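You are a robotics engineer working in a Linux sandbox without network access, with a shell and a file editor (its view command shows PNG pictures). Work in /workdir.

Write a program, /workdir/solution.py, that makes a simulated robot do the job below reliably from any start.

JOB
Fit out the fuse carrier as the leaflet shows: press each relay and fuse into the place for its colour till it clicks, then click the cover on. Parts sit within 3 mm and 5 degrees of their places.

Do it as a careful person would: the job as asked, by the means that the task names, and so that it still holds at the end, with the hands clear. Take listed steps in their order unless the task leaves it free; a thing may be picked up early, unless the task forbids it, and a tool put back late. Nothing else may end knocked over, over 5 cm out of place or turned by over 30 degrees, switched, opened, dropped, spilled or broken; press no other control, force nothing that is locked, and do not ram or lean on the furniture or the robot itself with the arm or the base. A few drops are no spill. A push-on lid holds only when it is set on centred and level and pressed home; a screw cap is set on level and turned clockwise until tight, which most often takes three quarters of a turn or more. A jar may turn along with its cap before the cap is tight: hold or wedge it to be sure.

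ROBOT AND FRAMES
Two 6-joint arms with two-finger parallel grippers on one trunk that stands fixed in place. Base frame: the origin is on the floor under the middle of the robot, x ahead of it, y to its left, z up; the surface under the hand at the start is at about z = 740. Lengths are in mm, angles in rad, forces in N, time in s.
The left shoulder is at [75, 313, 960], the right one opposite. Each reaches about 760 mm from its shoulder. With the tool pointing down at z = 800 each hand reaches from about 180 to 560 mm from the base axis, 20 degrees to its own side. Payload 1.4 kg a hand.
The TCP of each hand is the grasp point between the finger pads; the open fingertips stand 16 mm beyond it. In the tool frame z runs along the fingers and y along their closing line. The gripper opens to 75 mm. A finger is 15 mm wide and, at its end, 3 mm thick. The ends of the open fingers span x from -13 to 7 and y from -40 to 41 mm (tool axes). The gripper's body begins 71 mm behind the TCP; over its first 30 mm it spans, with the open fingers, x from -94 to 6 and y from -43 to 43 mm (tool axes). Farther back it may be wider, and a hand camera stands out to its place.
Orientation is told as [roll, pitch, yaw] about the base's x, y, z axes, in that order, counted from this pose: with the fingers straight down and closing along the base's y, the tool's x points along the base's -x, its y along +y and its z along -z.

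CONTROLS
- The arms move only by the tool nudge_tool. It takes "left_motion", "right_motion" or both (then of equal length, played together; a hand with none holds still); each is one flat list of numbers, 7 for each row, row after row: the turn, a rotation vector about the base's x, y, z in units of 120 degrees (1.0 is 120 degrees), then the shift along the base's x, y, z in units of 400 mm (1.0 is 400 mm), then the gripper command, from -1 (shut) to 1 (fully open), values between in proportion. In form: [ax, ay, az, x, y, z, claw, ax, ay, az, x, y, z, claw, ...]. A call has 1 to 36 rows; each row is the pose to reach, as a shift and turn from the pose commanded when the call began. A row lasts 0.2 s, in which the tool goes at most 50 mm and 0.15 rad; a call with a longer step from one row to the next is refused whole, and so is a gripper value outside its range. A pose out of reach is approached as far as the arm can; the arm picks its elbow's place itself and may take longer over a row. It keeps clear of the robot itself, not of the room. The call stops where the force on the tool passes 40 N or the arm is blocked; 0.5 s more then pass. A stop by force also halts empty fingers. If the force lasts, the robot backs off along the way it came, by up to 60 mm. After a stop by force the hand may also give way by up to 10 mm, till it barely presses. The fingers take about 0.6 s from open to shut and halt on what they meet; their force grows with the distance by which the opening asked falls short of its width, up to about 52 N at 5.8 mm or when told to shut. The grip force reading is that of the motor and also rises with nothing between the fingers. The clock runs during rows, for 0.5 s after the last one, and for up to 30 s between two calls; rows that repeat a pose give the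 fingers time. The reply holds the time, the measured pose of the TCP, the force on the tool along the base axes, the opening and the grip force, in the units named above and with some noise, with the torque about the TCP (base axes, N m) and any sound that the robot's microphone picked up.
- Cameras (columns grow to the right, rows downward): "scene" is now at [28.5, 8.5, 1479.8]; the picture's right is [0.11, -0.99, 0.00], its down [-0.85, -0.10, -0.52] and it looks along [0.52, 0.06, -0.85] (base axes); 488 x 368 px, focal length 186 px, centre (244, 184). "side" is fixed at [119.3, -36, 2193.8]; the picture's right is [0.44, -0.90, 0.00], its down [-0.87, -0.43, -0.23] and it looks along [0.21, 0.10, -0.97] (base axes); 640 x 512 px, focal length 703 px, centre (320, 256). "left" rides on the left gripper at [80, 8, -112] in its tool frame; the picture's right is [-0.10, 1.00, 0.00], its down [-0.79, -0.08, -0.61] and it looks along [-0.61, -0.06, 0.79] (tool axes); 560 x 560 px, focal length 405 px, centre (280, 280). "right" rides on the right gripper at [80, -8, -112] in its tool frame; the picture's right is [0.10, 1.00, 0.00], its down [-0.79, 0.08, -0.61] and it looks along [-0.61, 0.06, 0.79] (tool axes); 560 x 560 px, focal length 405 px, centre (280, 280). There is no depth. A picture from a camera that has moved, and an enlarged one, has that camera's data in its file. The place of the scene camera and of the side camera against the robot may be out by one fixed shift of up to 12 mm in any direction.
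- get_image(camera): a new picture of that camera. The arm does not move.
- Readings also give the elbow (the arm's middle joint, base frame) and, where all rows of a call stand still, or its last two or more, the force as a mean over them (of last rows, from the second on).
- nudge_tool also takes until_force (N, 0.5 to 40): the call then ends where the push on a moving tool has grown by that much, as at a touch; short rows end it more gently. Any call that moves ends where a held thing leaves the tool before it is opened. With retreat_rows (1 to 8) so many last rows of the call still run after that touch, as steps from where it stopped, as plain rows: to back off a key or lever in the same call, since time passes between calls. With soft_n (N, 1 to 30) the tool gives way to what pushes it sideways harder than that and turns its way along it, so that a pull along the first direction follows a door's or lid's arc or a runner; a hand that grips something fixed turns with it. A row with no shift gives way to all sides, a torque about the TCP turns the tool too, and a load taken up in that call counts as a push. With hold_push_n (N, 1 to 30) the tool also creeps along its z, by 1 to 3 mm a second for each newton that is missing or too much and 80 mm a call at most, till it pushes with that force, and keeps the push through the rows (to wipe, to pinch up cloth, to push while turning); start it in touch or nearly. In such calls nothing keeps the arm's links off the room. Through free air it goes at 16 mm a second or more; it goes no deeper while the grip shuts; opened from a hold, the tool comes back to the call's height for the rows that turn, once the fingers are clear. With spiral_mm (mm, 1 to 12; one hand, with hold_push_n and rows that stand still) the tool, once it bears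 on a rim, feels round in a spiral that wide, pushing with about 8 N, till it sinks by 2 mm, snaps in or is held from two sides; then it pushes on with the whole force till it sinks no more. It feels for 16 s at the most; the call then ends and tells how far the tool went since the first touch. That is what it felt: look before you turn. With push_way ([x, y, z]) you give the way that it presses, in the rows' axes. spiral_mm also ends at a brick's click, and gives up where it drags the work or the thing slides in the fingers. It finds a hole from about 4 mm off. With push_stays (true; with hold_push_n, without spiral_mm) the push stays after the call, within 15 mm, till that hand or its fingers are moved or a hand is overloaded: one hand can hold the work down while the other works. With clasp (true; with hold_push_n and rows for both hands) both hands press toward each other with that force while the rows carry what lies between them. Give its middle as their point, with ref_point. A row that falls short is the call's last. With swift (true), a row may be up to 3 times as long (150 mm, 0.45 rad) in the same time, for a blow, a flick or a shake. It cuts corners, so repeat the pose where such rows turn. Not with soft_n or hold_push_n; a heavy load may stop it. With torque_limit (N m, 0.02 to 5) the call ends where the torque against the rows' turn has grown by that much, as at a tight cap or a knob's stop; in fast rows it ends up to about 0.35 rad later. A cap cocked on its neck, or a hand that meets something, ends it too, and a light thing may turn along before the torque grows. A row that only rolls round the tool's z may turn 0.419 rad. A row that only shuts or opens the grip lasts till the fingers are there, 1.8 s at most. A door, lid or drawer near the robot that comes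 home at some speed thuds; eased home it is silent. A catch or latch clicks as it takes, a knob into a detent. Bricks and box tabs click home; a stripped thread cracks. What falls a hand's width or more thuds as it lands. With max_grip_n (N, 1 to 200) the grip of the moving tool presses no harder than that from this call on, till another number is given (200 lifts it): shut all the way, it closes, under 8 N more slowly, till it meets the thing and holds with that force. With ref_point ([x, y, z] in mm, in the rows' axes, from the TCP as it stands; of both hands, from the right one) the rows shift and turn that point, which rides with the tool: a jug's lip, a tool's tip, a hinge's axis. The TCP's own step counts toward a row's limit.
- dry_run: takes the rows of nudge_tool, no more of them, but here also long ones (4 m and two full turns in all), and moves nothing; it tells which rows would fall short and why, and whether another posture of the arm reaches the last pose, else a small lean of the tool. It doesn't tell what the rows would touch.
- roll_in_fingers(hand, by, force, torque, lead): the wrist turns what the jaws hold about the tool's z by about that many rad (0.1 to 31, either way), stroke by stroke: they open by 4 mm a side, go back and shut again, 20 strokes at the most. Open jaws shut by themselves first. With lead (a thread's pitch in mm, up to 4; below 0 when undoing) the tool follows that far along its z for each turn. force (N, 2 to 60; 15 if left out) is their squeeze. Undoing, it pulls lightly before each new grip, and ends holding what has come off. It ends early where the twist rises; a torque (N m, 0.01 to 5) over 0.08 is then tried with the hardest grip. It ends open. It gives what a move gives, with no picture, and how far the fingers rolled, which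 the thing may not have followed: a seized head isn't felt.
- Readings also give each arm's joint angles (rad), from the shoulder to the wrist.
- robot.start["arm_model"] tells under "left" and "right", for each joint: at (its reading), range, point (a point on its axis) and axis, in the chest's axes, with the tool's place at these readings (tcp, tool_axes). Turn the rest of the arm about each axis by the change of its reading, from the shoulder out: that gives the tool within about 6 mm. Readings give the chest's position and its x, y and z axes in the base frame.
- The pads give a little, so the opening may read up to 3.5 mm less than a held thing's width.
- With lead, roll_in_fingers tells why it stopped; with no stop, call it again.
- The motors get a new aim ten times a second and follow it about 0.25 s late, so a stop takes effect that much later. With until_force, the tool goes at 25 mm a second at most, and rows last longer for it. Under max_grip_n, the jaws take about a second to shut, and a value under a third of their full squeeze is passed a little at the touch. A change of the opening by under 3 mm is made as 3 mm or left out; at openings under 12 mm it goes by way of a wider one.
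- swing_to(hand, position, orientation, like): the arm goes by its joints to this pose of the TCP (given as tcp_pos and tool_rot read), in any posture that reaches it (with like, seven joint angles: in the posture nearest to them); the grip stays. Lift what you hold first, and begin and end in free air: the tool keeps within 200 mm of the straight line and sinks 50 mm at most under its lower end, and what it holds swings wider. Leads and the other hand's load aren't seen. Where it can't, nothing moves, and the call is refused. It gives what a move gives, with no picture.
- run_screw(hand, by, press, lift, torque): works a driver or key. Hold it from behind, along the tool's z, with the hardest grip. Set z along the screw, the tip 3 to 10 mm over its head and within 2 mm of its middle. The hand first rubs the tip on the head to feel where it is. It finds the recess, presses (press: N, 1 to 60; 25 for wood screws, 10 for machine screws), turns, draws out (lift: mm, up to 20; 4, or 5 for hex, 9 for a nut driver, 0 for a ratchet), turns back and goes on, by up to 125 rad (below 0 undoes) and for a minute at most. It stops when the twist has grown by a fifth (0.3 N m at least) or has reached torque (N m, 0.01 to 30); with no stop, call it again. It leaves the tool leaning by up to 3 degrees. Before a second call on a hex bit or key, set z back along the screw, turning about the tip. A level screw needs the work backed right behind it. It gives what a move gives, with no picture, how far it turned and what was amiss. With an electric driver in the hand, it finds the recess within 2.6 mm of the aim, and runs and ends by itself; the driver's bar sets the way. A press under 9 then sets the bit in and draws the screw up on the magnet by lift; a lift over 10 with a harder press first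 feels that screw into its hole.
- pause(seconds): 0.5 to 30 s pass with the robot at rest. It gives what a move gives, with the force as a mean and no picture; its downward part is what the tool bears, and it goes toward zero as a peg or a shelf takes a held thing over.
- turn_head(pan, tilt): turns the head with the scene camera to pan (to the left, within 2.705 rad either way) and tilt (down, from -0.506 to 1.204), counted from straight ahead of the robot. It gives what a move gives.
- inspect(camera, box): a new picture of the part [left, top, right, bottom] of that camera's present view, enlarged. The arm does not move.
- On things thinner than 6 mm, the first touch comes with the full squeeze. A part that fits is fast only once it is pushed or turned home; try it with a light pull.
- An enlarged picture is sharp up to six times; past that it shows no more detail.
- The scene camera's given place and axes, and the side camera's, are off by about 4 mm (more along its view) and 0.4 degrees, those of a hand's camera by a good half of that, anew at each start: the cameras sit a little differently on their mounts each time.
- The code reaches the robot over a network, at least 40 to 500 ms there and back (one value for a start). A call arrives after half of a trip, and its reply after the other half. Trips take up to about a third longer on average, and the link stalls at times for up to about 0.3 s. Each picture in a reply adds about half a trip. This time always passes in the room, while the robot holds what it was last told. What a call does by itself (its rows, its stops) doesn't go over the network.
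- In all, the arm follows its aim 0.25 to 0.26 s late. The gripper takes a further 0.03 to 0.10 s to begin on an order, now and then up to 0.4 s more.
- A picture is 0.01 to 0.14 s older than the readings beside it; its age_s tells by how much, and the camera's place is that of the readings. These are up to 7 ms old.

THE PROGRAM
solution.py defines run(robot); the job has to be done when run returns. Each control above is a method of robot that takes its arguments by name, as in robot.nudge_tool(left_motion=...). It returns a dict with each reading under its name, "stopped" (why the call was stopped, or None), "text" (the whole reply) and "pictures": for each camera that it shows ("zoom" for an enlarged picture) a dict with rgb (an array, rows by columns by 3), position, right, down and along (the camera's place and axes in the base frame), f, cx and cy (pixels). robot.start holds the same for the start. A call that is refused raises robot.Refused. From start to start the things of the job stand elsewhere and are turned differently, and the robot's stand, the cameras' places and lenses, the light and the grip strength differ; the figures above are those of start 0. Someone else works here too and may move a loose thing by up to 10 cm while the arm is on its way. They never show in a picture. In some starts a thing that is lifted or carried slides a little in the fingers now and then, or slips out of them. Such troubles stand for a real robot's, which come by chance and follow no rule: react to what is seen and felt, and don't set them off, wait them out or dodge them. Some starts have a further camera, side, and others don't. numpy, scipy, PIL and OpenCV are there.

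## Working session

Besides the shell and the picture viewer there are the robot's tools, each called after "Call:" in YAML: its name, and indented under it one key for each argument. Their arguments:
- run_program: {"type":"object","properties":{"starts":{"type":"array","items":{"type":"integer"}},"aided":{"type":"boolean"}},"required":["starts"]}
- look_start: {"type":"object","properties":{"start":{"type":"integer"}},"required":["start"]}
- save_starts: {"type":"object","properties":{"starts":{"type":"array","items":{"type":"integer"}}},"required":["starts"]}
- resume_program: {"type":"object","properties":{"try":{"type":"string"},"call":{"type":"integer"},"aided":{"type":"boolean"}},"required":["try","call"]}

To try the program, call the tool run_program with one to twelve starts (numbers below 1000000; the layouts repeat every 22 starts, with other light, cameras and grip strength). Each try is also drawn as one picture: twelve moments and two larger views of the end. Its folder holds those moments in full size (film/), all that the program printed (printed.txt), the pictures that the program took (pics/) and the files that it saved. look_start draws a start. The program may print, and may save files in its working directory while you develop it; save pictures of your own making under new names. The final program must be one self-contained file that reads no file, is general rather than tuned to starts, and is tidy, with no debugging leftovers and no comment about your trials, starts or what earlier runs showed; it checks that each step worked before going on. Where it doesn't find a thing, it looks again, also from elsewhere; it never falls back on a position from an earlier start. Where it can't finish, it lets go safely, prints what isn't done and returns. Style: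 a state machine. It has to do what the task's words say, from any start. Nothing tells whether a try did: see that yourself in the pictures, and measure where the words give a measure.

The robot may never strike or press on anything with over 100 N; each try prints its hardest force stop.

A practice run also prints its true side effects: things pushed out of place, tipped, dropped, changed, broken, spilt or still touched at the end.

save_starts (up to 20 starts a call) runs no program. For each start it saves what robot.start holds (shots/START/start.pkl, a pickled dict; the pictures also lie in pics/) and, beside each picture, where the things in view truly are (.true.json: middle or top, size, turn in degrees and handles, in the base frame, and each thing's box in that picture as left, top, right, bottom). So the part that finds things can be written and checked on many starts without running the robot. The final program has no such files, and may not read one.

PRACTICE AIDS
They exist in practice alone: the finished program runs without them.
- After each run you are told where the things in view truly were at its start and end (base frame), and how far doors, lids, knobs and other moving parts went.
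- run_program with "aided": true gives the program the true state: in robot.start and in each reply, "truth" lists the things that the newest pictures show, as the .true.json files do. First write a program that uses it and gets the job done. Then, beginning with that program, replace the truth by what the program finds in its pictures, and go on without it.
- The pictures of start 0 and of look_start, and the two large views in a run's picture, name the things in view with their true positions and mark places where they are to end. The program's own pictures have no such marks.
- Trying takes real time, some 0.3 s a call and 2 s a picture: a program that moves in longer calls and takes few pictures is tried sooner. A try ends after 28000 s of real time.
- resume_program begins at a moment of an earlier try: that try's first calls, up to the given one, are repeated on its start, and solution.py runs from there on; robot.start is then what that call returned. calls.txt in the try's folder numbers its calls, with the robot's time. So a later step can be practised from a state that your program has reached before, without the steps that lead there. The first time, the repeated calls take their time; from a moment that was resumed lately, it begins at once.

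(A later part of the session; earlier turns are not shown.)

```bash
cd /workdir && wc -l src/*.py && cat build.py && cat dev/harness.py dev/short.py && cat src/l_job.py
```

```text
   173 src/a_geometry.py
    67 src/b_kinematics.py
   142 src/c_vision.py
   138 src/d_carrier.py
    71 src/e_shapes.py
   173 src/f_sight.py
    52 src/g_hand.py
   284 src/h_robot.py
    49 src/i_calibration.py
   206 src/j_scene.py
   324 src/k_planner.py
   511 src/l_job.py
  2190 total
"""build.py [exp.py] : concatenates src into solution.py (final if no argument) and dev/full.py"""
import glob,sys,re
src='\n\n'.join(open(f).read() for f in sorted(glob.glob('/workdir/src/*.py')))
open('/workdir/dev/full.py','w').write(src)
if len(sys.argv)>1 and sys.argv[1]=='lib': sys.exit()
if len(sys.argv)>1:
    src+='\n\n'+open('/workdir/dev/harness.py').read()+'\n\n'+''.join(open(f).read() for f in sys.argv[1:])
else:
    src=''.join(l for l in src.splitlines(True) if not l.rstrip().endswith('# DEV') and not l.lstrip().startswith('trace('))
    src=re.sub(r'\n{4,}','\n\n\n',src)
compile(src,'solution.py','exec')
open('/workdir/solution.py','w').write(src)
import pickle as _pk, time as _time, os as _os
np.set_printoptions(precision=2, suppress=True, linewidth=250)
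_LOG = open('log.txt', 'w'); _N = [0]; _T0 = _time.time(); _CALLS = [0]; _TRUTH = [None]
_os.makedirs('views', exist_ok=True)
def trace(*w):
    if w and isinstance(w[0], str) and w[0] == 'view':
        v, rig = w[1:]; _N[0] += 1; v.n = _N[0]
        d = dict(v.__dict__); d['rgb'] = cv2.imencode('.png', np.clip(v.rgb[..., ::-1]*.8, 0, 255).round().astype(np.uint8), [cv2.IMWRITE_PNG_COMPRESSION, 1])[1]
        if v.free is not None: d['free'] = cv2.imencode('.png', v.free)[1]
        d['arms'] = {a.name: dict(joints=a.joints, drift=a.drift, tool=a.tool, width=a.width, hold=a.hold, mount=a.mount) for a in rig.arms}
        d['gain'] = 1.25; d['truth'] = _TRUTH[0]; d['call'] = _CALLS[0]
        _pk.dump(d, open(f'views/{_N[0]:04d}.pkl', 'wb')); return
    s = ' '.join(f'{x:.2f}' if isinstance(x, (float, np.floating)) else ' '.join(str(x).split()) if isinstance(x, np.ndarray) else str(x) for x in w)
    print(f'c{_CALLS[0]} v{_N[0]} {_time.time()-_T0:.0f}s {s}', file=_LOG, flush=True)
_call = Rig.call
def _logged(self, control, **k):
    _CALLS[0] += 1
    r = _call(self, control, **k)
    _TRUTH[0] = r.get('truth', _TRUTH[0])
    x = [l for l in r['text'].split('\n') if not l.startswith(('left_', 'right_', 't:', 'chest', 'head', 'right joints', 'left joints', 'stopped in'))]
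    if x and control not in ('inspect', 'get_image'): trace('  TEXT', ' | '.join(x)[:300])
    return r
Rig.call = _logged

import traceback as _tb
_run = run
def run(robot):
    job = Job(robot); globals()['JOB'] = job
    try: job.run()
    except Exception:
        trace('CRASH', _tb.format_exc()); raise
    finally:
        if hasattr(job, 'calibration'):
            cal = job.calibration
            _pk.dump((cal.sightings, cal.fingertips, cal.carrier, {a.name: (a.drawn_mount, a.errors) for a in job.rig.arms}), open('cal.pkl', 'wb'))
MOST_SETBACKS, MOST_STATES = 2, 26
# ------------------------------------------------------------------ the job

class State(Enum):
    FIND_CARRIER = auto()
    CALIBRATE = auto()
    READ_LEAFLET = auto()
    CHOOSE = auto()
    SEARCH = auto()
    APPROACH = auto()
    DRAG = auto()
    GRASP = auto()
    DECIDE = auto()
    HAND_OVER = auto()
    PUT_DOWN = auto()
    SET_IN = auto()
    PRESS = auto()
    CHECK = auto()
    PRESS_AGAIN = auto()
    RECOVER = auto()
    FINISH = auto()
    END = auto()


PARKED = np.array([1.2, -0.3, 1.9, 1.3, 0.0, 0.0])   # the left arm's joints; the right arm mirrors them
HEAD_POSES = [(0.0, 1.0), (0.45, 0.95), (-0.45, 0.95), (0.0, 0.75)]
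PUSHES = (14.0, 22.0, 30.0, 36.0)   # N
MOST_SETBACKS, MOST_STATES = 14, 1200   # for one socket, and for the whole job


class Job:
    """The state machine. Each state is the method of the same name, which returns the next state."""

    def __init__(self, robot):
        self.rig = Rig(robot)
        self.scene = self.planner = None
        self.head_poses = itertools.cycle(HEAD_POSES)
        self.calibrated = False
        self.socket = None   # the place that is being filled
        self.thing = None    # the thing for it
        self.reach = None    # the hand's next planned pose on it
        self.seen = None     # the thing's pose as that hand's camera saw it
        self.early_setbacks = 0

    def run(self):
        state = State.FIND_CARRIER
        for _ in range(MOST_STATES):
            trace("STATE", state.name, self.socket and self.socket.name)
            try:
                state = getattr(self, state.name.lower())()
            except Setback as setback:
                trace("SETBACK", setback)
                state = State.END if state is State.FINISH else State.RECOVER
            if state is State.END:
                break
        self.report()

    def report(self):
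        if not (self.scene and self.scene.sockets):
            print("Not done: the carrier or the leaflet could not be made out, so nothing is fitted.")
        elif undone := [socket.name for socket in self.scene.sockets if not socket.filled]:
            print("Not done:", ", ".join(undone))
        else:
            print("Done: all relays and fuses and the cover are home.")

    # Moving and looking

    @property
    def holder(self):
        return next((arm for arm in self.rig.arms if arm.part), None)

    def travel(self, arm, joints):
        if stopped := self.rig.follow(arm, self.planner.path(arm, joints) if self.planner else [joints]):
            raise Setback(stopped)

    def glide(self, arm, tool, **options):
        if stopped := self.rig.glide(arm, tool, **options):
            raise Setback(stopped)

    def park(self, arm):
        joints = PARKED * (np.sign(arm.base[1]), 1, 1, 1, 1, 1)
        if np.abs(arm.joints - joints).max() > 0.06:
            self.travel(arm, joints)

    def let_go(self, arm, gap=5.0):
        self.rig.set_opening(arm, min(arm.spread + 2 * gap, FULL_OPENING))
        arm.part = arm.hold = None

    def blockers(self, camera):
        """The robot's own bulk, as far as it may hide things from a camera."""
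        margin = 4.0 if self.calibrated else 30.0
        solids = [TRUNK[0].grown(margin)]
        for arm in self.rig.arms:
            solids += [s.grown(1.0) for s in arm.solids()[:5]] if arm.name == camera else [s.grown(margin) for s in arm.solids()]
        return solids

    def look_at(self, arm, shape, frame, border):
        return self.rig.look(arm.name, (place(frame, shape.corners)[:, None] + border * COMPASS).reshape(-1, 3))

    def survey(self):
        for arm in self.rig.arms:
            self.park(arm)
        self.scene.overview = self.rig.panorama(np.vstack([WORK_AREA, (950, 0, TABLE_HEIGHT + 270)]), zoom=4)
        self.scene.update(self.scene.overview, self.blockers("scene"))

    def align_head(self):
        """Correct the head camera's pose so that it sees the carrier where it is known to be."""
        carrier = self.scene.carrier
        view = self.rig.look("scene", place(carrier, corners((-170, 170), (-100, 100), 0)))
        seated = [s.shape.body.at(carrier @ s.seat) for s in self.scene.sockets if s.filled]
        seen = fit_carrier(view, match_carrier(view, carrier, 30), spread_of(20, 0.01), seated)
        if seen is None:
            raise Setback("the head camera doesn't make out the carrier")
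        self.rig.head_error = self.rig.head_error @ inverse(view.frame) @ carrier @ inverse(seen) @ view.frame

    def sight_carrier(self, arm):
        """The carrier's pose as this hand's camera sees it now."""
        view = self.rig.look(arm.name)
        blockers = self.blockers(arm.name) + self.scene.solids(opaque=True)[len(CARRIER_SOLIDS):]
        blockers += [piece.at(arm.tool @ arm.hold) for piece in arm.part.shape.opaque] if arm.part else []
        spread = spread_of(4, 0.01)
        seen = fit_carrier(view, self.scene.carrier, spread, blockers)
        if seen is None:
            seen = fit_carrier(view, match_carrier(view, self.scene.carrier, 12), spread, blockers)
        if seen is None:
            raise Setback("the hand's camera doesn't make out the carrier")
        return seen

    def check_hold(self, arm):
        """See that the hand still holds its part, and measure how it sits in the fingers."""
        shape = arm.part.shape
        if not -5.0 < arm.width - arm.spread < 2.5:
            arm.part = arm.hold = None
            raise Setback("the part isn't in the fingers")
        view = self.look_at(arm, shape, arm.tool @ arm.hold, 8)
        tool = arm.tool
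        patch = Patch(view, place(tool @ arm.hold, shape.middle), shape.radius + 8, arm.part.colour, self.blockers(arm.name), 220)
        spread = spread_of((3, 0.5, 3), (0.012, 0.05, 0.012), tool)
        fit = patch.refine(shape, tool @ arm.hold, spread, 2.0)
        if fit.support < 0.6:
            slides = [shift((x, 0, z + 8)) @ turn(1, angle * DEG) @ shift(-8 * EZ)
                      for x, z, angle in itertools.product((-3, 0, 3), (-3, 0, 3, 6), (-20, -10, 0, 10, 20))]
            starts = sorted((tool @ slide @ arm.hold for slide in slides), key=lambda f: -patch.judge(shape, f, 1.0).score)
            fit = max([fit] + [patch.refine(shape, start, spread, 2.0) for start in starts[:6]], key=lambda f: f.score)
        trace("  hold", arm.name, arm.width, fit.support, fit.fill, fit.shown, offset_between(arm.hold, inverse(tool) @ fit.frame) / [1, 1, 1, DEG, DEG, DEG])
        if fit.support < 0.3:
            raise Setback("the held part isn't made out")
        arm.hold = inverse(tool) @ fit.frame

    def close_on(self, arm, thing, frame):
        """Shut the fingers on a thing at this pose, which centres and squares it between them."""
        hold = inverse(arm.tool) @ frame
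        self.rig.set_opening(arm, 0.0)
        face = hold[:3, np.abs(hold[1, :3]).argmax()]
        middle = place(hold, thing.shape.middle)
        square = from_twist(np.r_[0, 0, 0, np.cross(face * np.sign(face[1]), EY)])
        arm.part, arm.hold = thing, shift(middle * (1, 0, 1)) @ square @ shift(-middle) @ hold
        if not -5.0 < arm.width - arm.spread < 2.5:
            arm.part = arm.hold = None
            raise Setback(f"the fingers shut to {arm.width:.0f} mm")

    def settle(self, arm, tool, tolerance, axis, tries=4):
        """Glide to a pose till the tool is within a tolerance of it, across an axis."""
        for _ in range(tries):
            self.glide(arm, tool)
            miss = place(arm.tool, FINGERTIP) - place(tool, FINGERTIP)
            trace("  settle", miss)
            if length(np.cross(miss, axis)) < tolerance and abs(miss @ axis) < 2.5 * tolerance:
                break

    def push_home(self, arm, tool, point):
        """Push straight down, harder each time, till the part clicks."""
        for force in PUSHES:
            clicks = self.rig.clicks
            stopped = self.rig.push(arm, tool, point, force)
            trace("  push", force, self.rig.clicks - clicks, offset_between(tool, arm.tool) / [1, 1, 1, DEG, DEG, DEG], arm.force)
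            self.socket.clicked |= self.rig.clicks > clicks
            if self.socket.clicked or stopped:
                break

    # The states

    def find_carrier(self):
        rig = self.rig
        for arm in rig.arms:
            self.park(arm)
        rig.turn_head(*next(self.head_poses))
        rig.balance_on_table([rig.picture("scene")], TABLE_HEIGHT, [])
        for guess in carrier_guesses(rig.look("scene", corners((250, 800), (-480, 480), TABLE_HEIGHT)), TABLE_HEIGHT):
            view = rig.look("scene", place(guess, corners((-175, 175), (-105, 105), 0)))
            for half_turn in HALF_TURNS:
                seen = fit_carrier(view, match_carrier(view, guess @ half_turn, 40), spread_of(20, 0.02))
                if seen is not None:
                    self.scene = Scene(shift((*seen[:2, 3], TABLE_HEIGHT + CARRIER_HEIGHT)) @ turn(2, heading(seen[:3, 0])))
                    self.planner = Planner(rig, self.scene)
                    self.align_head()
                    self.survey()
                    return State.CALIBRATE
        raise Setback("the carrier isn't in sight")

    def calibrate(self):
        rig, scene = self.rig, self.scene
        calibration = Calibration(rig.arms, scene.carrier)
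        for arm in rig.arms:
            rig.set_opening(arm, FULL_OPENING)
            views, postures, sightings = [], [], calibration.sightings[arm.name]

            def liking(joints, sights):
                if len(sightings) < 2:
                    return -3 * sights[:, 2] - abs(joints[:, 5] - (0.7, -0.7, 0.0)[len(views) % 3])
                return cdist(joints * (1, 1, 1, 1, 1.5, 0.7), np.array(postures) * (1, 1, 1, 1, 1.5, 0.7)).min(1) - 1.5 * sights[:, 2]

            while len(sightings) < 12:
                joints = self.planner.vantage(arm, calibration.carrier[:3, 3], (300, 380) if len(sightings) < 2 else (190, 300), liking)
                if joints is None or len(views) > 24:
                    raise Setback("too few views of the carrier")
                self.travel(arm, joints)
                view = rig.look(arm.name)
                views.append(view)
                postures.append(joints)
                guess = match_carrier(view, calibration.carrier, 60 if len(sightings) < 3 else 20)
                seen = fit_carrier(view, guess, spread_of(30, 0.2))
                if seen is not None:
                    calibration.add(arm, view, seen)
                    calibration.solve()
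            tips = find_fingertips([view.rgb for view in views], views[0], arm.drawn_mount, arm.width)
            if tips is not None:
                trace("tips", place(arm.drawn_mount, tips), place(arm.mount, tips))
                calibration.fingertips[arm.name] = tips
            rig.balance_on_table(views[3:], scene.table, scene.solids())
            self.park(arm)
        calibration.solve()
        trace("calibrated", calibration.carrier[:3, 3], [(a.errors[0] / DEG, a.errors[3, :3]) for a in rig.arms])
        self.calibration = calibration  # DEV
        scene.carrier_moved(calibration.carrier)
        self.align_head()
        self.calibrated = True
        return State.READ_LEAFLET

    def read_leaflet(self):
        scene = self.scene
        for leaflet in scene.all_of(LEAFLET):
            view = self.rig.look("scene", place(leaflet.frame @ PLAN_ON_LEAFLET, 1.5 * PLAN.corners))
            if colours := read_plan(view, leaflet.frame):
                scene.sockets = [Socket(f"K{k + 1}", RELAY, colours[k], shift(spot), 0) for k, spot in enumerate(RELAY_PLACES)]
                scene.sockets += [Socket(f"F{k + 1}", FUSE, colours[len(RELAY_PLACES) + k], shift(spot), 1 + k // 4)
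                                  for k, spot in enumerate(FUSE_PLACES)]
                scene.sockets.append(Socket("cover", COVER, "dark", shift(COVER_SEAT * EZ), 3))
                return State.CHOOSE
        self.rig.turn_head(*next(self.head_poses))
        self.align_head()
        self.survey()
        raise Setback("the leaflet can't be read")

    def choose(self):
        """Take the next empty place in the leaflet's order, and the thing for it that is easiest to get."""
        scene = self.scene
        empty = [socket for socket in scene.sockets if not socket.filled]
        if not empty:
            return State.FINISH
        self.survey()
        self.socket = socket = min(empty, key=lambda s: (s.step, s.setbacks // 4))
        things = scene.all_of(socket.shape, socket.colour)
        if not things:
            return State.SEARCH
        steps = self.planner.steps_to_go(socket)
        self.thing = min(things, key=lambda t: min(self.planner.pick(t, steps)[1], 9) + t.setbacks - 4 * t.support)
        return State.APPROACH

    def search(self):
        """Look with the hands' cameras where the head can't see."""
        scene, socket = self.scene, self.socket
        spots = list(place(scene.carrier, [(-90, 85, -35), (90, 85, -35), (0, 0, 0), (-170, 0, -35), (170, 0, -35)]))
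        spots += [thing.middle + 40 * EX for thing in scene.things if thing.shape in RACKS + [COVER]]
        spots += list(corners((220, 420, 620), (-550, -200, 200, 550), scene.table))
        for spot in spots:
            arm = min(self.rig.arms, key=lambda a: length(spot - a.base))
            self.park(self.rig.other(arm))
            joints = self.planner.vantage(arm, spot, (240, 380), lambda _, sights: -4 * sights[:, 2])
            if joints is not None:
                self.travel(arm, joints)
                scene.dismissed.clear()
                scene.discover(self.rig.look(arm.name), self.blockers(arm.name))
                if things := scene.all_of(socket.shape, socket.colour):
                    self.thing = things[0]
                    return State.APPROACH
        raise Setback(f"no {socket.colour} {socket.shape.name} is to be seen")

    def approach(self):
        """Bring a hand up to the thing and look at it from there, till plan and sight agree."""
        thing, scene, planner = self.thing, self.scene, self.planner
        steps = planner.steps_to_go(self.socket)
        for _ in range(4):
            self.reach = reach = planner.pick(thing, steps)[0] or planner.drag(thing, steps)
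            if reach is None:
                raise Setback("the thing is out of reach")
            arm, tool = reach.arm, thing.frame @ reach.grip
            trace("  reach", arm.name, thing.colour, thing.middle, reach.opening, Grips(thing.shape, reach.grip[None]).angle / DEG)
            self.park(self.rig.other(arm))
            arm.opening = reach.opening
            self.travel(arm, arm.joints_for(backed(tool)))
            view = self.look_at(arm, thing.shape, thing.frame, 22)
            fit = scene.examine(view, thing, self.blockers(arm.name))
            if fit is None:
                scene.things.remove(thing)
                scene.dismissed.clear()
                raise Setback("the thing isn't where it was")
            self.seen = min(fit.frame @ HALF_TURNS, key=lambda frame: length(offset_between(thing.frame, frame)[3:]))
            change = offset_between(tool, self.seen @ reach.grip)
            trace("  seen", fit.support, fit.fill, fit.shown, change / [1, 1, 1, DEG, DEG, DEG], place(self.seen, thing.shape.corners)[:, 2].min() - scene.table)
            thing.frame = scene.settled(thing.shape, self.seen, view.eye)
            if length(change[:3]) < 7 and length(change[3:]) < 8 * DEG and joint_room(arm.joints_for(self.seen @ reach.grip)) > -0.06:
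                return State.GRASP if reach.opening else State.DRAG
        raise Setback("the thing's pose stays unclear")

    def drag(self):
        arm, thing = self.reach.arm, self.thing
        start = self.seen @ self.reach.grip
        move = (self.reach.frame - thing.frame)[:3, 3] * (1, 1, 0)
        self.glide(arm, raised(start, 8))
        self.glide(arm, raised(start, -1), free=False)
        self.glide(arm, raised(shift(move) @ start, -1), free=False, pace=5.0, force=3.0)
        self.glide(arm, raised(arm.tool, STANDOFF))
        thing.frame = shift(move) @ thing.frame
        self.socket.setbacks += 0.5
        return State.CHOOSE

    def grasp(self):
        arm, thing = self.reach.arm, self.thing
        tool = self.seen @ self.reach.grip
        self.settle(arm, backed(tool, 12 if thing.shape is FUSE else 20), 1.2, tool[:3, 2])
        self.glide(arm, tool, free=False)
        for _ in range(2):
            if (tool - arm.tool)[:3, 3] @ tool[:3, 2] > 1.2:
                self.glide(arm, backed(tool, -1.0), free=False)
        trace("  at grasp", offset_between(tool, arm.tool) / [1, 1, 1, DEG, DEG, DEG], arm.force)
        self.close_on(arm, thing, self.seen)
        self.scene.things.remove(thing)
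        self.glide(arm, raised(backed(arm.tool, 5), 30))
        return State.DECIDE

    def decide(self):
        """With a thing in the hand: seat it, pass it to the other hand, or lay it down for a better grip."""
        arm, planner, socket = self.holder, self.planner, self.socket
        self.check_hold(arm)
        held, grips = Grips(socket.shape, inverse(arm.hold)[None]), GRIPS[socket.shape]
        (cost,), (seat,) = planner.seatings(arm, held, socket)
        trace("  held", held.axis, held.angle / DEG, held.bite, place(held.tools[0], FINGERTIP), cost)
        if np.isfinite(cost):
            self.reach = Reach(arm, held.tools[0], 0.0, seat)
            return State.SET_IN
        if held.from_side[0] and socket.shape is not COVER:
            own, wanted = (planner.seatings(a, grips, socket)[0] for a in (arm, self.rig.other(arm)))
            if np.isinf(np.minimum(own, wanted)[grips.axis != held.axis[0]]).all():
                wanted = np.where(abs(grips.angle + 0.15) < 0.3, 1 - grips.bite, np.inf)   # to stand it on the table
            self.reach = planner.handover(arm, wanted)
            if self.reach:
                return State.HAND_OVER
        return State.PUT_DOWN

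    def hand_over(self):
        giver, reach = self.holder, self.reach
        taker, part = reach.arm, giver.part
        self.park(taker)
        self.travel(giver, giver.joints_for(reach.frame @ inverse(giver.hold)))
        taker.opening = reach.opening
        self.travel(taker, taker.joints_for(backed(reach.frame @ reach.grip)))
        planned = giver.hold
        self.check_hold(giver)
        slide = offset_between(planned, giver.hold)
        if length(slide[:3]) > 4 or length(slide[3:]) > 8 * DEG:
            raise Setback("the part has slid in the fingers")
        frame = giver.tool @ giver.hold
        for distance in (19, 0):
            view = self.look_at(taker, part.shape, frame, 12)
            patch = Patch(view, place(frame, part.shape.middle), part.shape.radius + 12, part.colour, self.blockers(taker.name))
            spread = spread_of(3, 0.015)
            fit = max(patch.refine(part.shape, frame, spread, 4), patch.search(part.shape, [frame], spread, level=False), key=lambda f: f.score)
            trace("  taker sees", fit.support, fit.fill, fit.shown, offset_between(frame, fit.frame) / [1, 1, 1, DEG, DEG, DEG])
            if fit.support < 0.35 or length((fit.frame - frame)[:3, 3]) > 12:
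                raise Setback("the taking hand doesn't make out the part")
            frame = fit.frame
            tool = frame @ reach.grip
            self.settle(taker, backed(tool, distance), 1.2, tool[:3, 2], 3)
        self.close_on(taker, part, frame)
        self.let_go(giver)
        self.glide(giver, backed(giver.tool, 45))
        self.park(giver)
        return State.DECIDE

    def put_down(self):
        arm = self.holder
        thing = self.thing = arm.part
        frame = self.planner.put_down(arm, self.planner.steps_to_go(self.socket))
        self.park(self.rig.other(arm))
        self.travel(arm, arm.joints_for(raised(frame @ inverse(arm.hold), STANDOFF)))
        self.glide(arm, raised(frame @ inverse(arm.hold), 10))
        self.glide(arm, raised(frame @ inverse(arm.hold), -3), free=False, pace=3.0)
        trace("  laid", offset_between(frame, arm.tool @ arm.hold) / [1, 1, 1, DEG, DEG, DEG], frame[:3, 3])
        thing.frame = frame
        self.let_go(arm, 6.0)
        self.scene.things.append(thing)
        self.glide(arm, backed(arm.tool))
        self.socket.setbacks += 0.5
        return State.APPROACH

    def set_in(self):
        """Bring the part over its place by sight and lower it till its blades or rim are in."""
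        arm, shape = self.holder, self.socket.shape
        entry = -COVER_SEAT if shape is COVER else -shape.corners[:, 2].min()
        self.park(self.rig.other(arm))
        tool = self.scene.carrier @ self.reach.frame @ inverse(arm.hold)
        self.travel(arm, arm.joints_for(raised(tool, entry + (45 if shape is COVER else 36))))
        self.glide(arm, raised(tool, entry + 12))
        self.socket.clicked = False
        for attempt in range(5):
            self.check_hold(arm)
            self.seen = self.sight_carrier(arm) @ self.reach.frame
            tool = self.seen @ inverse(arm.hold)
            self.settle(arm, raised(tool, entry + 4), 0.7, EZ)
            clicks = self.rig.clicks
            self.glide(arm, raised(tool, entry - 8), free=False, pace=2.0)
            self.socket.clicked = self.rig.clicks > clicks
            depth = entry - (arm.tool - tool)[2, 3]
            trace("  lowered", attempt, depth, offset_between(tool, arm.tool) / [1, 1, 1, DEG, DEG, DEG], arm.force)
            if depth > 2.0:
                return State.PRESS
            self.glide(arm, raised(tool, entry + 8))
        raise Setback("the part doesn't go in")

    def press(self):
        arm = self.holder
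        self.push_home(arm, self.seen @ inverse(arm.hold), self.seen[:3, 3])
        self.let_go(arm, 4.0)
        self.glide(arm, backed(arm.tool))
        return State.CHECK

    def check(self):
        """See how the part sits in its place."""
        arm, socket, scene = self.reach.arm, self.socket, self.scene
        shape = socket.shape
        carrier = self.sight_carrier(arm)
        seat = carrier @ socket.seat
        view = self.look_at(arm, shape, seat, 14)
        others = [solid.at(carrier @ inverse(scene.carrier)) for solid in scene.solids(opaque=True)]
        patch = Patch(view, place(seat, shape.middle), shape.radius + 14, socket.colour, self.blockers(arm.name) + others)
        fit = max((patch.refine(shape, raised(seat, height), spread_of((0.5, 0.5, 3), 0.04), 2.0) for height in (0, 3, 6, 9)),
                  key=lambda f: f.score)
        miss = offset_between(seat, fit.frame)
        trace("  sits", socket.name, socket.clicked, fit.support, fit.fill, fit.shown, miss / [1, 1, 1, DEG, DEG, DEG])
        if fit.support < 0.35:
            raise Setback("the part isn't in its place")
        if length(miss[:3]) < 2 and length(miss[3:]) < 4 * DEG and socket.clicked:
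            socket.filled = True
            return State.CHOOSE
        self.seen = fit.frame
        return State.PRESS_AGAIN

    def press_again(self):
        """Press a part that stands in its place, but not home, with the shut fingertips."""
        socket = self.socket
        socket.setbacks += 1
        if socket.setbacks > MOST_SETBACKS:
            return State.FINISH
        thing = Thing(socket.shape, socket.colour, self.seen)
        self.reach = reach = self.planner.touch(thing, [self.seen], self.scene.obstacles())
        if reach is None:
            raise Setback("the part's top is out of reach")
        arm, tool = reach.arm, self.seen @ reach.grip
        self.park(self.rig.other(arm))
        arm.opening = 0.0
        self.travel(arm, arm.joints_for(raised(tool, STANDOFF)))
        self.settle(arm, raised(tool, 5), 1.0, EZ)
        self.glide(arm, raised(tool, -2), free=False, pace=2.0)
        socket.clicked = False
        self.push_home(arm, tool, thing.middle)
        self.glide(arm, raised(tool, 20))
        self.rig.set_opening(arm, 50.0)
        return State.CHECK

    def recover(self):
        """After a setback: get the hands clear, and go on from what is then found."""
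        if self.socket:
            self.socket.setbacks += 1
        else:
            self.early_setbacks += 1
        if self.thing:
            self.thing.setbacks += 1
        if (self.socket.setbacks if self.socket else 3 * self.early_setbacks) > MOST_SETBACKS:
            return State.FINISH
        if not self.calibrated:
            return State.FIND_CARRIER
        for arm in self.rig.arms:
            if arm.part and (self.rig.other(arm).part or arm.width < arm.spread - 5):
                self.let_go(arm)
            if not arm.part and self.planner.room(arm, arm.joints, arm.width, self.scene.obstacles() + self.rig.other(arm).solids()) < 25:
                self.rig.set_opening(arm, min(max(arm.opening, arm.width + 8), FULL_OPENING))
                self.glide(arm, backed(arm.tool))
        if self.holder:
            return State.DECIDE if self.thing.setbacks % 3 else State.PUT_DOWN
        return State.CHOOSE if self.scene.sockets else State.READ_LEAFLET

    def finish(self):
        if self.holder:
            self.put_down()
        for arm in self.rig.arms:
            self.park(arm)
        return State.END


def run(robot):
    Job(robot).run()
```

```bash
cd /workdir && cat src/h_robot.py src/g_hand.py
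```

```text
# --------------------------------------------------------------- the robot

FULL_OPENING = 75.0
ROW_SHIFT, ROW_TURN, MOST_ROWS = 45.0, 0.135, 36
AIM_SCATTER = np.array([0.4] * 3 + [0.0012] * 3)
ROW_UNITS = np.array([400.0] * 3 + [120 * DEG] * 3)
# Prior spread of what is calibrated: joint offsets, sag, play and the camera's seat.
ARM_PRIOR = np.array([[0.02, 0.02, 0.02, 0.05, 0.06, 0.06],
                      [1e-5, 0.01, 0.01, 0.01, 0.005, 1e-5],
                      [0.002, 0.001, 0.001, 0.002, 0.003, 0.003],
                      [2.0, 2.0, 5.0, 0.004, 0.004, 0.004]])


def camera_pose(picture):
    axes = np.column_stack([picture["right"], picture["down"], picture["along"]])
    return pose(Rotation.from_matrix(axes).as_matrix(), picture["position"])


class Lag:
    """Learns by how much each joint rests short of its aim: a steady part, and one from friction."""

    def __init__(self):
        self.parts = np.column_stack([np.zeros(6), [0.004, 0.012, 0.010, 0.007, 0.006, 0.006]])
        self.doubt = np.tile(np.diag([0.01, 0.004]) ** 2, (6, 1, 1))

    def expected(self, way):
        return self.parts[:, 0] + self.parts[:, 1] * way

    def unsettle(self, amount):
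        self.doubt += np.diag([0.01, 0.002]) ** 2 * amount ** 2

    def learn(self, way, lag, noise):
        for joint in np.flatnonzero(np.abs(way) > 0.99):
            share = np.array([1, way[joint]])
            pull = self.doubt[joint] @ share
            gain = pull / (share @ pull + noise[joint] ** 2)
            self.parts[joint] += gain * np.clip(lag[joint] - share @ self.parts[joint], -0.06, 0.06)
            self.doubt[joint] -= np.outer(gain, pull)
        self.parts[:, 1] = np.clip(self.parts[:, 1], 0.001, 0.04)


class Arm:
    """One arm's latest readings, and what calibration says about its true pose."""

    def __init__(self, name, start):
        self.name = name
        chest = pose(np.transpose(start["chest axes"]), start["chest position"])
        axis, shoulder = place(chest, start["arm_model"][name]["point"][:2])
        self.base = np.array([axis[0], axis[1], shoulder[2]])
        self.errors = np.zeros_like(ARM_PRIOR)
        self.lag = Lag()
        self.drift = np.zeros(6)   # the way that each joint last went, from -1 to 1
        self.joints = None
        self.read(start)
        self.aim = self.joints     # where the motors are told to go
        self.opening = self.width
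        self.drawn_mount = inverse(forward(self.base, self.joints)) @ camera_pose(start["pictures"][name])
        self.hand = Hand(self.drawn_mount)
        self.part = None           # what the hand holds
        self.hold = None           # and its pose in the tool frame

    def read(self, reply):
        turned = pose(Rotation.from_euler("xyz", reply[self.name + "_tool_rot"]).as_matrix())
        self.note_pose(shift(reply[self.name + "_tcp_pos"]) @ turned @ POINTING_DOWN)
        self.width = reply[self.name + "_width"]
        self.force = np.array(reply[self.name + "_contact_force"])
        self.torque = np.array(reply[self.name + "_ft_torque"]) * 1000

    def note_pose(self, reading):
        joints = solve_joints(self.base, reading)
        if self.joints is not None:
            self.drift = np.clip(self.drift + (joints - self.joints) / 0.002, -1, 1)
        self.joints = joints

    def misreading(self, joints, drift=0.0):
        return self.errors[0] + self.errors[1] * gravity_load(self.base, joints) + self.errors[2] * drift

    def tool_at(self, joints, drift=0.0):
        return forward(self.base, joints + self.misreading(joints, drift))

    def joints_for(self, tool):
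        """The readings at which the tool truly has this pose."""
        joints = solve_joints(self.base, tool)
        return joints - self.misreading(joints - self.errors[0])

    @property
    def tool(self):
        return self.tool_at(self.joints, self.drift)

    def solids(self, joints=None, loaded=False):
        """The bulk of the hand, of the arm's links and, if asked for, of what it holds."""
        joints = self.joints if joints is None else joints
        frames = link_frames(self.base, joints + self.misreading(joints, self.drift))
        load = self.part.shape.solids(frames[-1] @ self.hold) if loaded and self.part else []
        return self.hand.solids(self.spread, frames[-1]) + [link.at(f) for link, f in zip(LINKS, frames[1:])] + load

    @property
    def spread(self):
        """How far apart the pads are; on a held thing the opening reads less than that."""
        if self.part is None:
            return self.width
        return (self.part.shape.high - self.part.shape.low)[np.abs(self.hold[1, :3]).argmax()]

    def levers(self):
        return jacobian(self.base, self.joints + self.misreading(self.joints), self.tool[:3, 3])

    def strain(self, joints, point, force):
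        """How far the soft joints must be aimed past a posture to push straight down at a point."""
        return -force * jacobian(self.base, joints + self.misreading(joints), point)[2] / STIFFNESS

    @property
    def mount(self):
        return self.drawn_mount @ from_twist(self.errors[3])


class Rig:
    """The robot's controls, in terms of joint paths and calibrated pictures."""

    def __init__(self, robot):
        self.robot = robot
        self.arms = [Arm(name, robot.start) for name in ("left", "right")]
        self.lenses = dict(robot.start["pictures"])
        self.balance = {camera: np.ones(3) for camera in self.lenses}
        self.head_error = np.eye(4)
        self.reply = robot.start
        self.clicks = 0

    def other(self, arm):
        return self.arms[arm is self.arms[0]]

    def call(self, control, **arguments):
        try:
            reply = getattr(self.robot, control)(**arguments)
        except self.robot.Refused as refusal:
            raise Setback(f"{control} was refused: {refusal}") from refusal
        if "left_tcp_pos" in reply:
            self.reply = reply
            for arm in self.arms:
                arm.read(reply)
        self.clicks += "click" in reply["text"]
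        return reply

    # Pictures

    def lens(self, camera, frame=None):
        """A camera's whole field of view, as it stands or at a given pose, without a new picture."""
        picture = self.lenses[camera]
        if frame is None:
            arm = next((a for a in self.arms if a.name == camera), None)
            frame = arm.tool @ arm.mount if arm else camera_pose(picture) @ self.head_error
        return View(camera, picture["rgb"], picture["f"], np.array([picture["cx"], picture["cy"]]) - 0.5, frame)

    def picture(self, camera, box=None):
        """A new picture of a camera's view, or of a box in it, with its colour cast taken out."""
        if box is None:
            picture = self.call("get_image", camera=camera)["pictures"][camera]
        else:
            picture = self.call("inspect", camera=camera, box=[round(v) for v in box])["pictures"]["zoom"]
        view = View(camera, np.float32(picture["rgb"] * self.balance[camera]), picture["f"],
                    np.array([picture["cx"], picture["cy"]]) - 0.5, camera_pose(picture) @ self.head_error)
        for arm in self.arms:
            if arm.name == camera:
                arm.note_pose(camera_pose(picture) @ inverse(arm.drawn_mount))
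                view.frame = arm.tool @ arm.mount
        return view

    def look(self, camera, points=None):
        """A new picture, enlarged as far as still shows the given points, and exposed for the table."""
        box = None
        if points is not None:
            lens = self.lens(camera)
            pixels = np.clip(lens.pixels(points), 0, lens.size)
            size = lens.size * np.clip((np.ptp(pixels, axis=0) / lens.size).max(), 1 / 6, 1)
            corner = np.round(np.clip((pixels.min(0) + pixels.max(0) - size) / 2, 0, lens.size - np.ceil(size)))
            box = np.r_[corner, corner + size]
        view = self.picture(camera, box)
        small = cv2.resize(view.rgb, None, fx=0.2, fy=0.2, interpolation=cv2.INTER_AREA)
        table = small[likeness(small, "table") > 0.5, 1]
        if len(table) > 0.04 * small.size:
            view.rgb *= np.clip(TABLE_COLOUR[1] / np.percentile(table, 60), 0.7, 1.4)
        trace("view", view, self)
        return view

    def panorama(self, points, zoom=5):
        """One sharp head picture of all these points, put together from enlarged ones."""
        wide = self.look("scene")
        pixels = np.clip(wide.pixels(points), 0, wide.size - 1)
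        tile = wide.size // zoom
        low = np.minimum(np.floor(pixels.min(0)), wide.size - tile)
        span = np.maximum(np.ceil(pixels.max(0)) - low, tile)
        size = tuple((span * zoom).astype(int))
        whole = View("scene", None, wide.focal * zoom, (wide.centre - low + 0.5) * zoom - 0.5, wide.frame)

        def enlarged(view, image):
            factor = whole.focal / view.focal
            return cv2.warpAffine(image, np.column_stack([np.eye(2) * factor, whole.centre - view.centre * factor]), size)

        whole.rgb = enlarged(wide, wide.rgb)
        starts = [np.linspace(0, s - t, int(np.ceil((s - 2) / (t - 2)))) for s, t in zip(span, tile)]
        for corner in np.round(low + np.column_stack(grid(*starts))):
            view = self.picture("scene", np.r_[corner, corner + tile])
            inside = enlarged(view, np.ones(view.rgb.shape[:2], np.float32)) > 0.999
            sharp = enlarged(view, view.rgb)[inside]
            whole.rgb[inside] = sharp * whole.rgb[inside].mean(0, float) / sharp.mean(0, float)
        trace("view", whole, self)
        return whole

    def balance_on_table(self, views, level, blockers):
        """Set a camera's colour balance from the table in some of its pictures."""
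        spots = corners(np.arange(250, 700, 12), np.arange(-450, 450, 12), level)
        colours = np.vstack([sample(blur(view.rgb, 1.5), view.pixels(spots))[
            view.shows(view.pixels(spots)) & ~hidden_by(blockers, spots, view.eye, 12)] for view in views])
        if len(colours) > 20:
            lit = colours[colours.sum(1) >= np.percentile(colours.sum(1), 25)]
            self.balance[views[0].camera] *= TABLE_COLOUR / np.median(lit, axis=0)

    def turn_head(self, pan, tilt):
        self.call("turn_head", pan=float(pan), tilt=float(tilt))
        self.call("pause", seconds=0.5)
        self.lenses["scene"] = self.call("get_image", camera="scene")["pictures"]["scene"]

    # Motion

    def send(self, arm, aims, **options):
        """Aim the joints at each of these in turn; tells why the arm stopped, if it did."""
        rows, last = [], arm.aim
        for aim in np.clip(aims, JOINT_LOW - (0, 0, 0.08, 0.01, 0, 0.02), JOINT_HIGH + (0, 0, 0, 0.01, 0, 0.02)):
            for count in itertools.count(1):
                stretch = np.linspace(last, aim, count + 1)
                tools = forward(arm.base, stretch)
                steps = offset_between(tools[:-1], tools[1:])
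                if length(steps[:, :3]).max() < ROW_SHIFT and length(steps[:, 3:]).max() < ROW_TURN:
                    break
            rows.extend(stretch[1:])
            last = aim
        for first in range(0, len(rows), MOST_ROWS):
            batch = np.array(rows[first:first + MOST_ROWS])
            offsets = offset_between(forward(arm.base, arm.aim), forward(arm.base, batch)) / ROW_UNITS
            claw = np.full(len(batch), np.clip(2 * arm.opening / FULL_OPENING - 1, -1, 1))
            motion = np.column_stack([offsets[:, 3:], offsets[:, :3], claw]).ravel().tolist()
            stopped = self.call("nudge_tool", **{arm.name + "_motion": motion}, **options)["stopped"]
            arm.aim = batch[-1]
            if stopped:
                trace("  stopped", arm.name, stopped)
                strain = arm.levers().T @ np.r_[arm.force, arm.torque] / STIFFNESS
                arm.aim = arm.joints + arm.lag.expected(0) - strain
                arm.lag.unsettle(1)
                return stopped
        return None

    def follow(self, arm, path, free=True, strain=0.0):
        """Go along a joint path, leading each joint by its lag. In free air the lag is learnt."""
        path = np.atleast_2d(path)
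        steps = np.diff(np.vstack([arm.joints, path]), axis=0)
        ways = list(itertools.accumulate(steps / 0.0012, lambda way, step: np.clip(way + step, -1, 1), initial=0))[1:]
        stopped = self.send(arm, path + arm.lag.expected(np.array(ways)) + strain)
        arm.lag.unsettle(min(np.abs(steps).max(1).sum() + 0.03, 1))
        if free and not stopped:
            noise = length(np.linalg.pinv(arm.levers()) * AIM_SCATTER) + 0.02 * np.minimum(np.abs(steps[-1]), 0.2)
            arm.lag.learn(ways[-1], arm.aim - arm.joints, noise)
        return stopped

    def glide(self, arm, tool, pace=8.0, free=True, force=0.0):
        """Move the tool in a straight line, `pace` mm a row, bearing down with a force, and ease it to rest."""
        start = arm.tool_at(arm.joints)
        offset = offset_between(start, tool)
        span = max(length(offset[:3]), 150 * length(offset[3:]), 1.0)
        left = [0.0, 0.4]
        while left[-1] < span:
            left.append(left[-1] + min(left[-1] + 0.2, pace))
        tools = moved(start, (1 - np.array(left[-2::-1]) / span)[:, None] * offset)
        path = arm.joints_for(tools)
        strain = [arm.strain(joints, place(at, FINGERTIP), force) for joints, at in zip(path, tools)] if force else 0.0
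        return self.follow(arm, path, free, strain)

    def push(self, arm, tool, point, force):
        """From a touch, push straight down through a point toward a pose of the tool, and ease off again."""
        goal = arm.joints_for(tool) + arm.lag.expected(0)
        shares = np.r_[np.linspace(0.1, 1, 10), 1, 1, 1, 0.7, 0.4, 0.2, 0.05, 0]
        return self.send(arm, goal + np.outer(shares, arm.strain(arm.joints, point, force)))

    def set_opening(self, arm, opening, **options):
        arm.opening = opening
        return self.send(arm, [arm.aim], **options)
# ---------------------------------------------------------- the hand's bulk

FINGER_CORNER = np.array([7.0, 0.0, 15.0])   # the fingertip's corner on the camera's side
FINGERTIP = np.array([1.5, 0.0, 15.5])       # the middle of the fingers' ends


def slabs(*sections):
    """A body through rectangles across the tool, each given as z, x from, x to, y from, y to."""
    return Solid.around(np.vstack([corners((x0, x1), (y0, y1), z) for z, x0, x1, y0, y1 in sections]))


def skin(solid, spacing):
    """Points spread over a body's surface."""
    points = [solid.corners]
    for triangle in solid.corners[ConvexHull(solid.corners).simplices]:
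        a, b = grid(*[np.linspace(0, 1, int(2 * cdist(triangle, triangle).max() / spacing) + 2)] * 2)
        points.append((np.column_stack([a, b, 1 - a - b]) @ triangle)[a + b < 1.001])
    points = np.vstack(points)
    kept = []
    while len(points):
        kept.append(points[0])
        points = points[length(points - points[0]) > spacing * (0.4 if len(kept) < len(solid.corners) else 0.8)]
    return np.array(kept)


FINGER = [slabs((15.5, -4, 7, 0, 3), (-4, -27, 7, 0, 7)),
          slabs((-4, -27, 7, 0, 7), (-55, -94, 7, 0, 23), (-71, -94, 7, 0, 25))]
PALM = [slabs((-64, -94, 6, -45, 45), (-102, -94, 6, -45, 45)),
        slabs((-102, -78, -10, -34, 34), (-195, -78, -10, -34, 34))]
LINKS = [Solid.block(42, 45, -45, UPPER_ARM + 42), Solid.around(corners((-90, 35), (-38, 38), (-35, FOREARM + 35))),
         Solid.block(45, 36, -32, WRIST + 32)]
FINGER_SKIN = np.vstack([skin(FINGER[0], 6), skin(FINGER[1], 17)])
LINK_SKINS = [skin(link, 60) for link in LINKS[1:]]
OTHER_FINGER = np.diag([1.0, -1.0, 1.0, 1.0])


class Hand:
    """The gripper with its camera, in the tool frame."""

    def __init__(self, mount):
        camera = Solid.block(14, 14, -24, 4).at(mount)
        stick = Solid.around(np.vstack([CUBE * 5 + place(mount, -12 * EZ), CUBE * 5 + (-15, 0, -115)]))
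        self.fixed = PALM + [camera, stick]
        self.fixed_skin = np.vstack([skin(solid, spacing) for solid, spacing in zip(self.fixed, (30, 40, 18, 20))])

    def solids(self, width, tool):
        return [piece.at(tool @ side @ shift(EY * width / 2)) for side in (np.eye(4), OTHER_FINGER)
                for piece in FINGER] + [solid.at(tool) for solid in self.fixed]

    def skin(self, width):
        finger = FINGER_SKIN + EY * width / 2
        return np.vstack([finger, finger * (1, -1, 1), self.fixed_skin])
```

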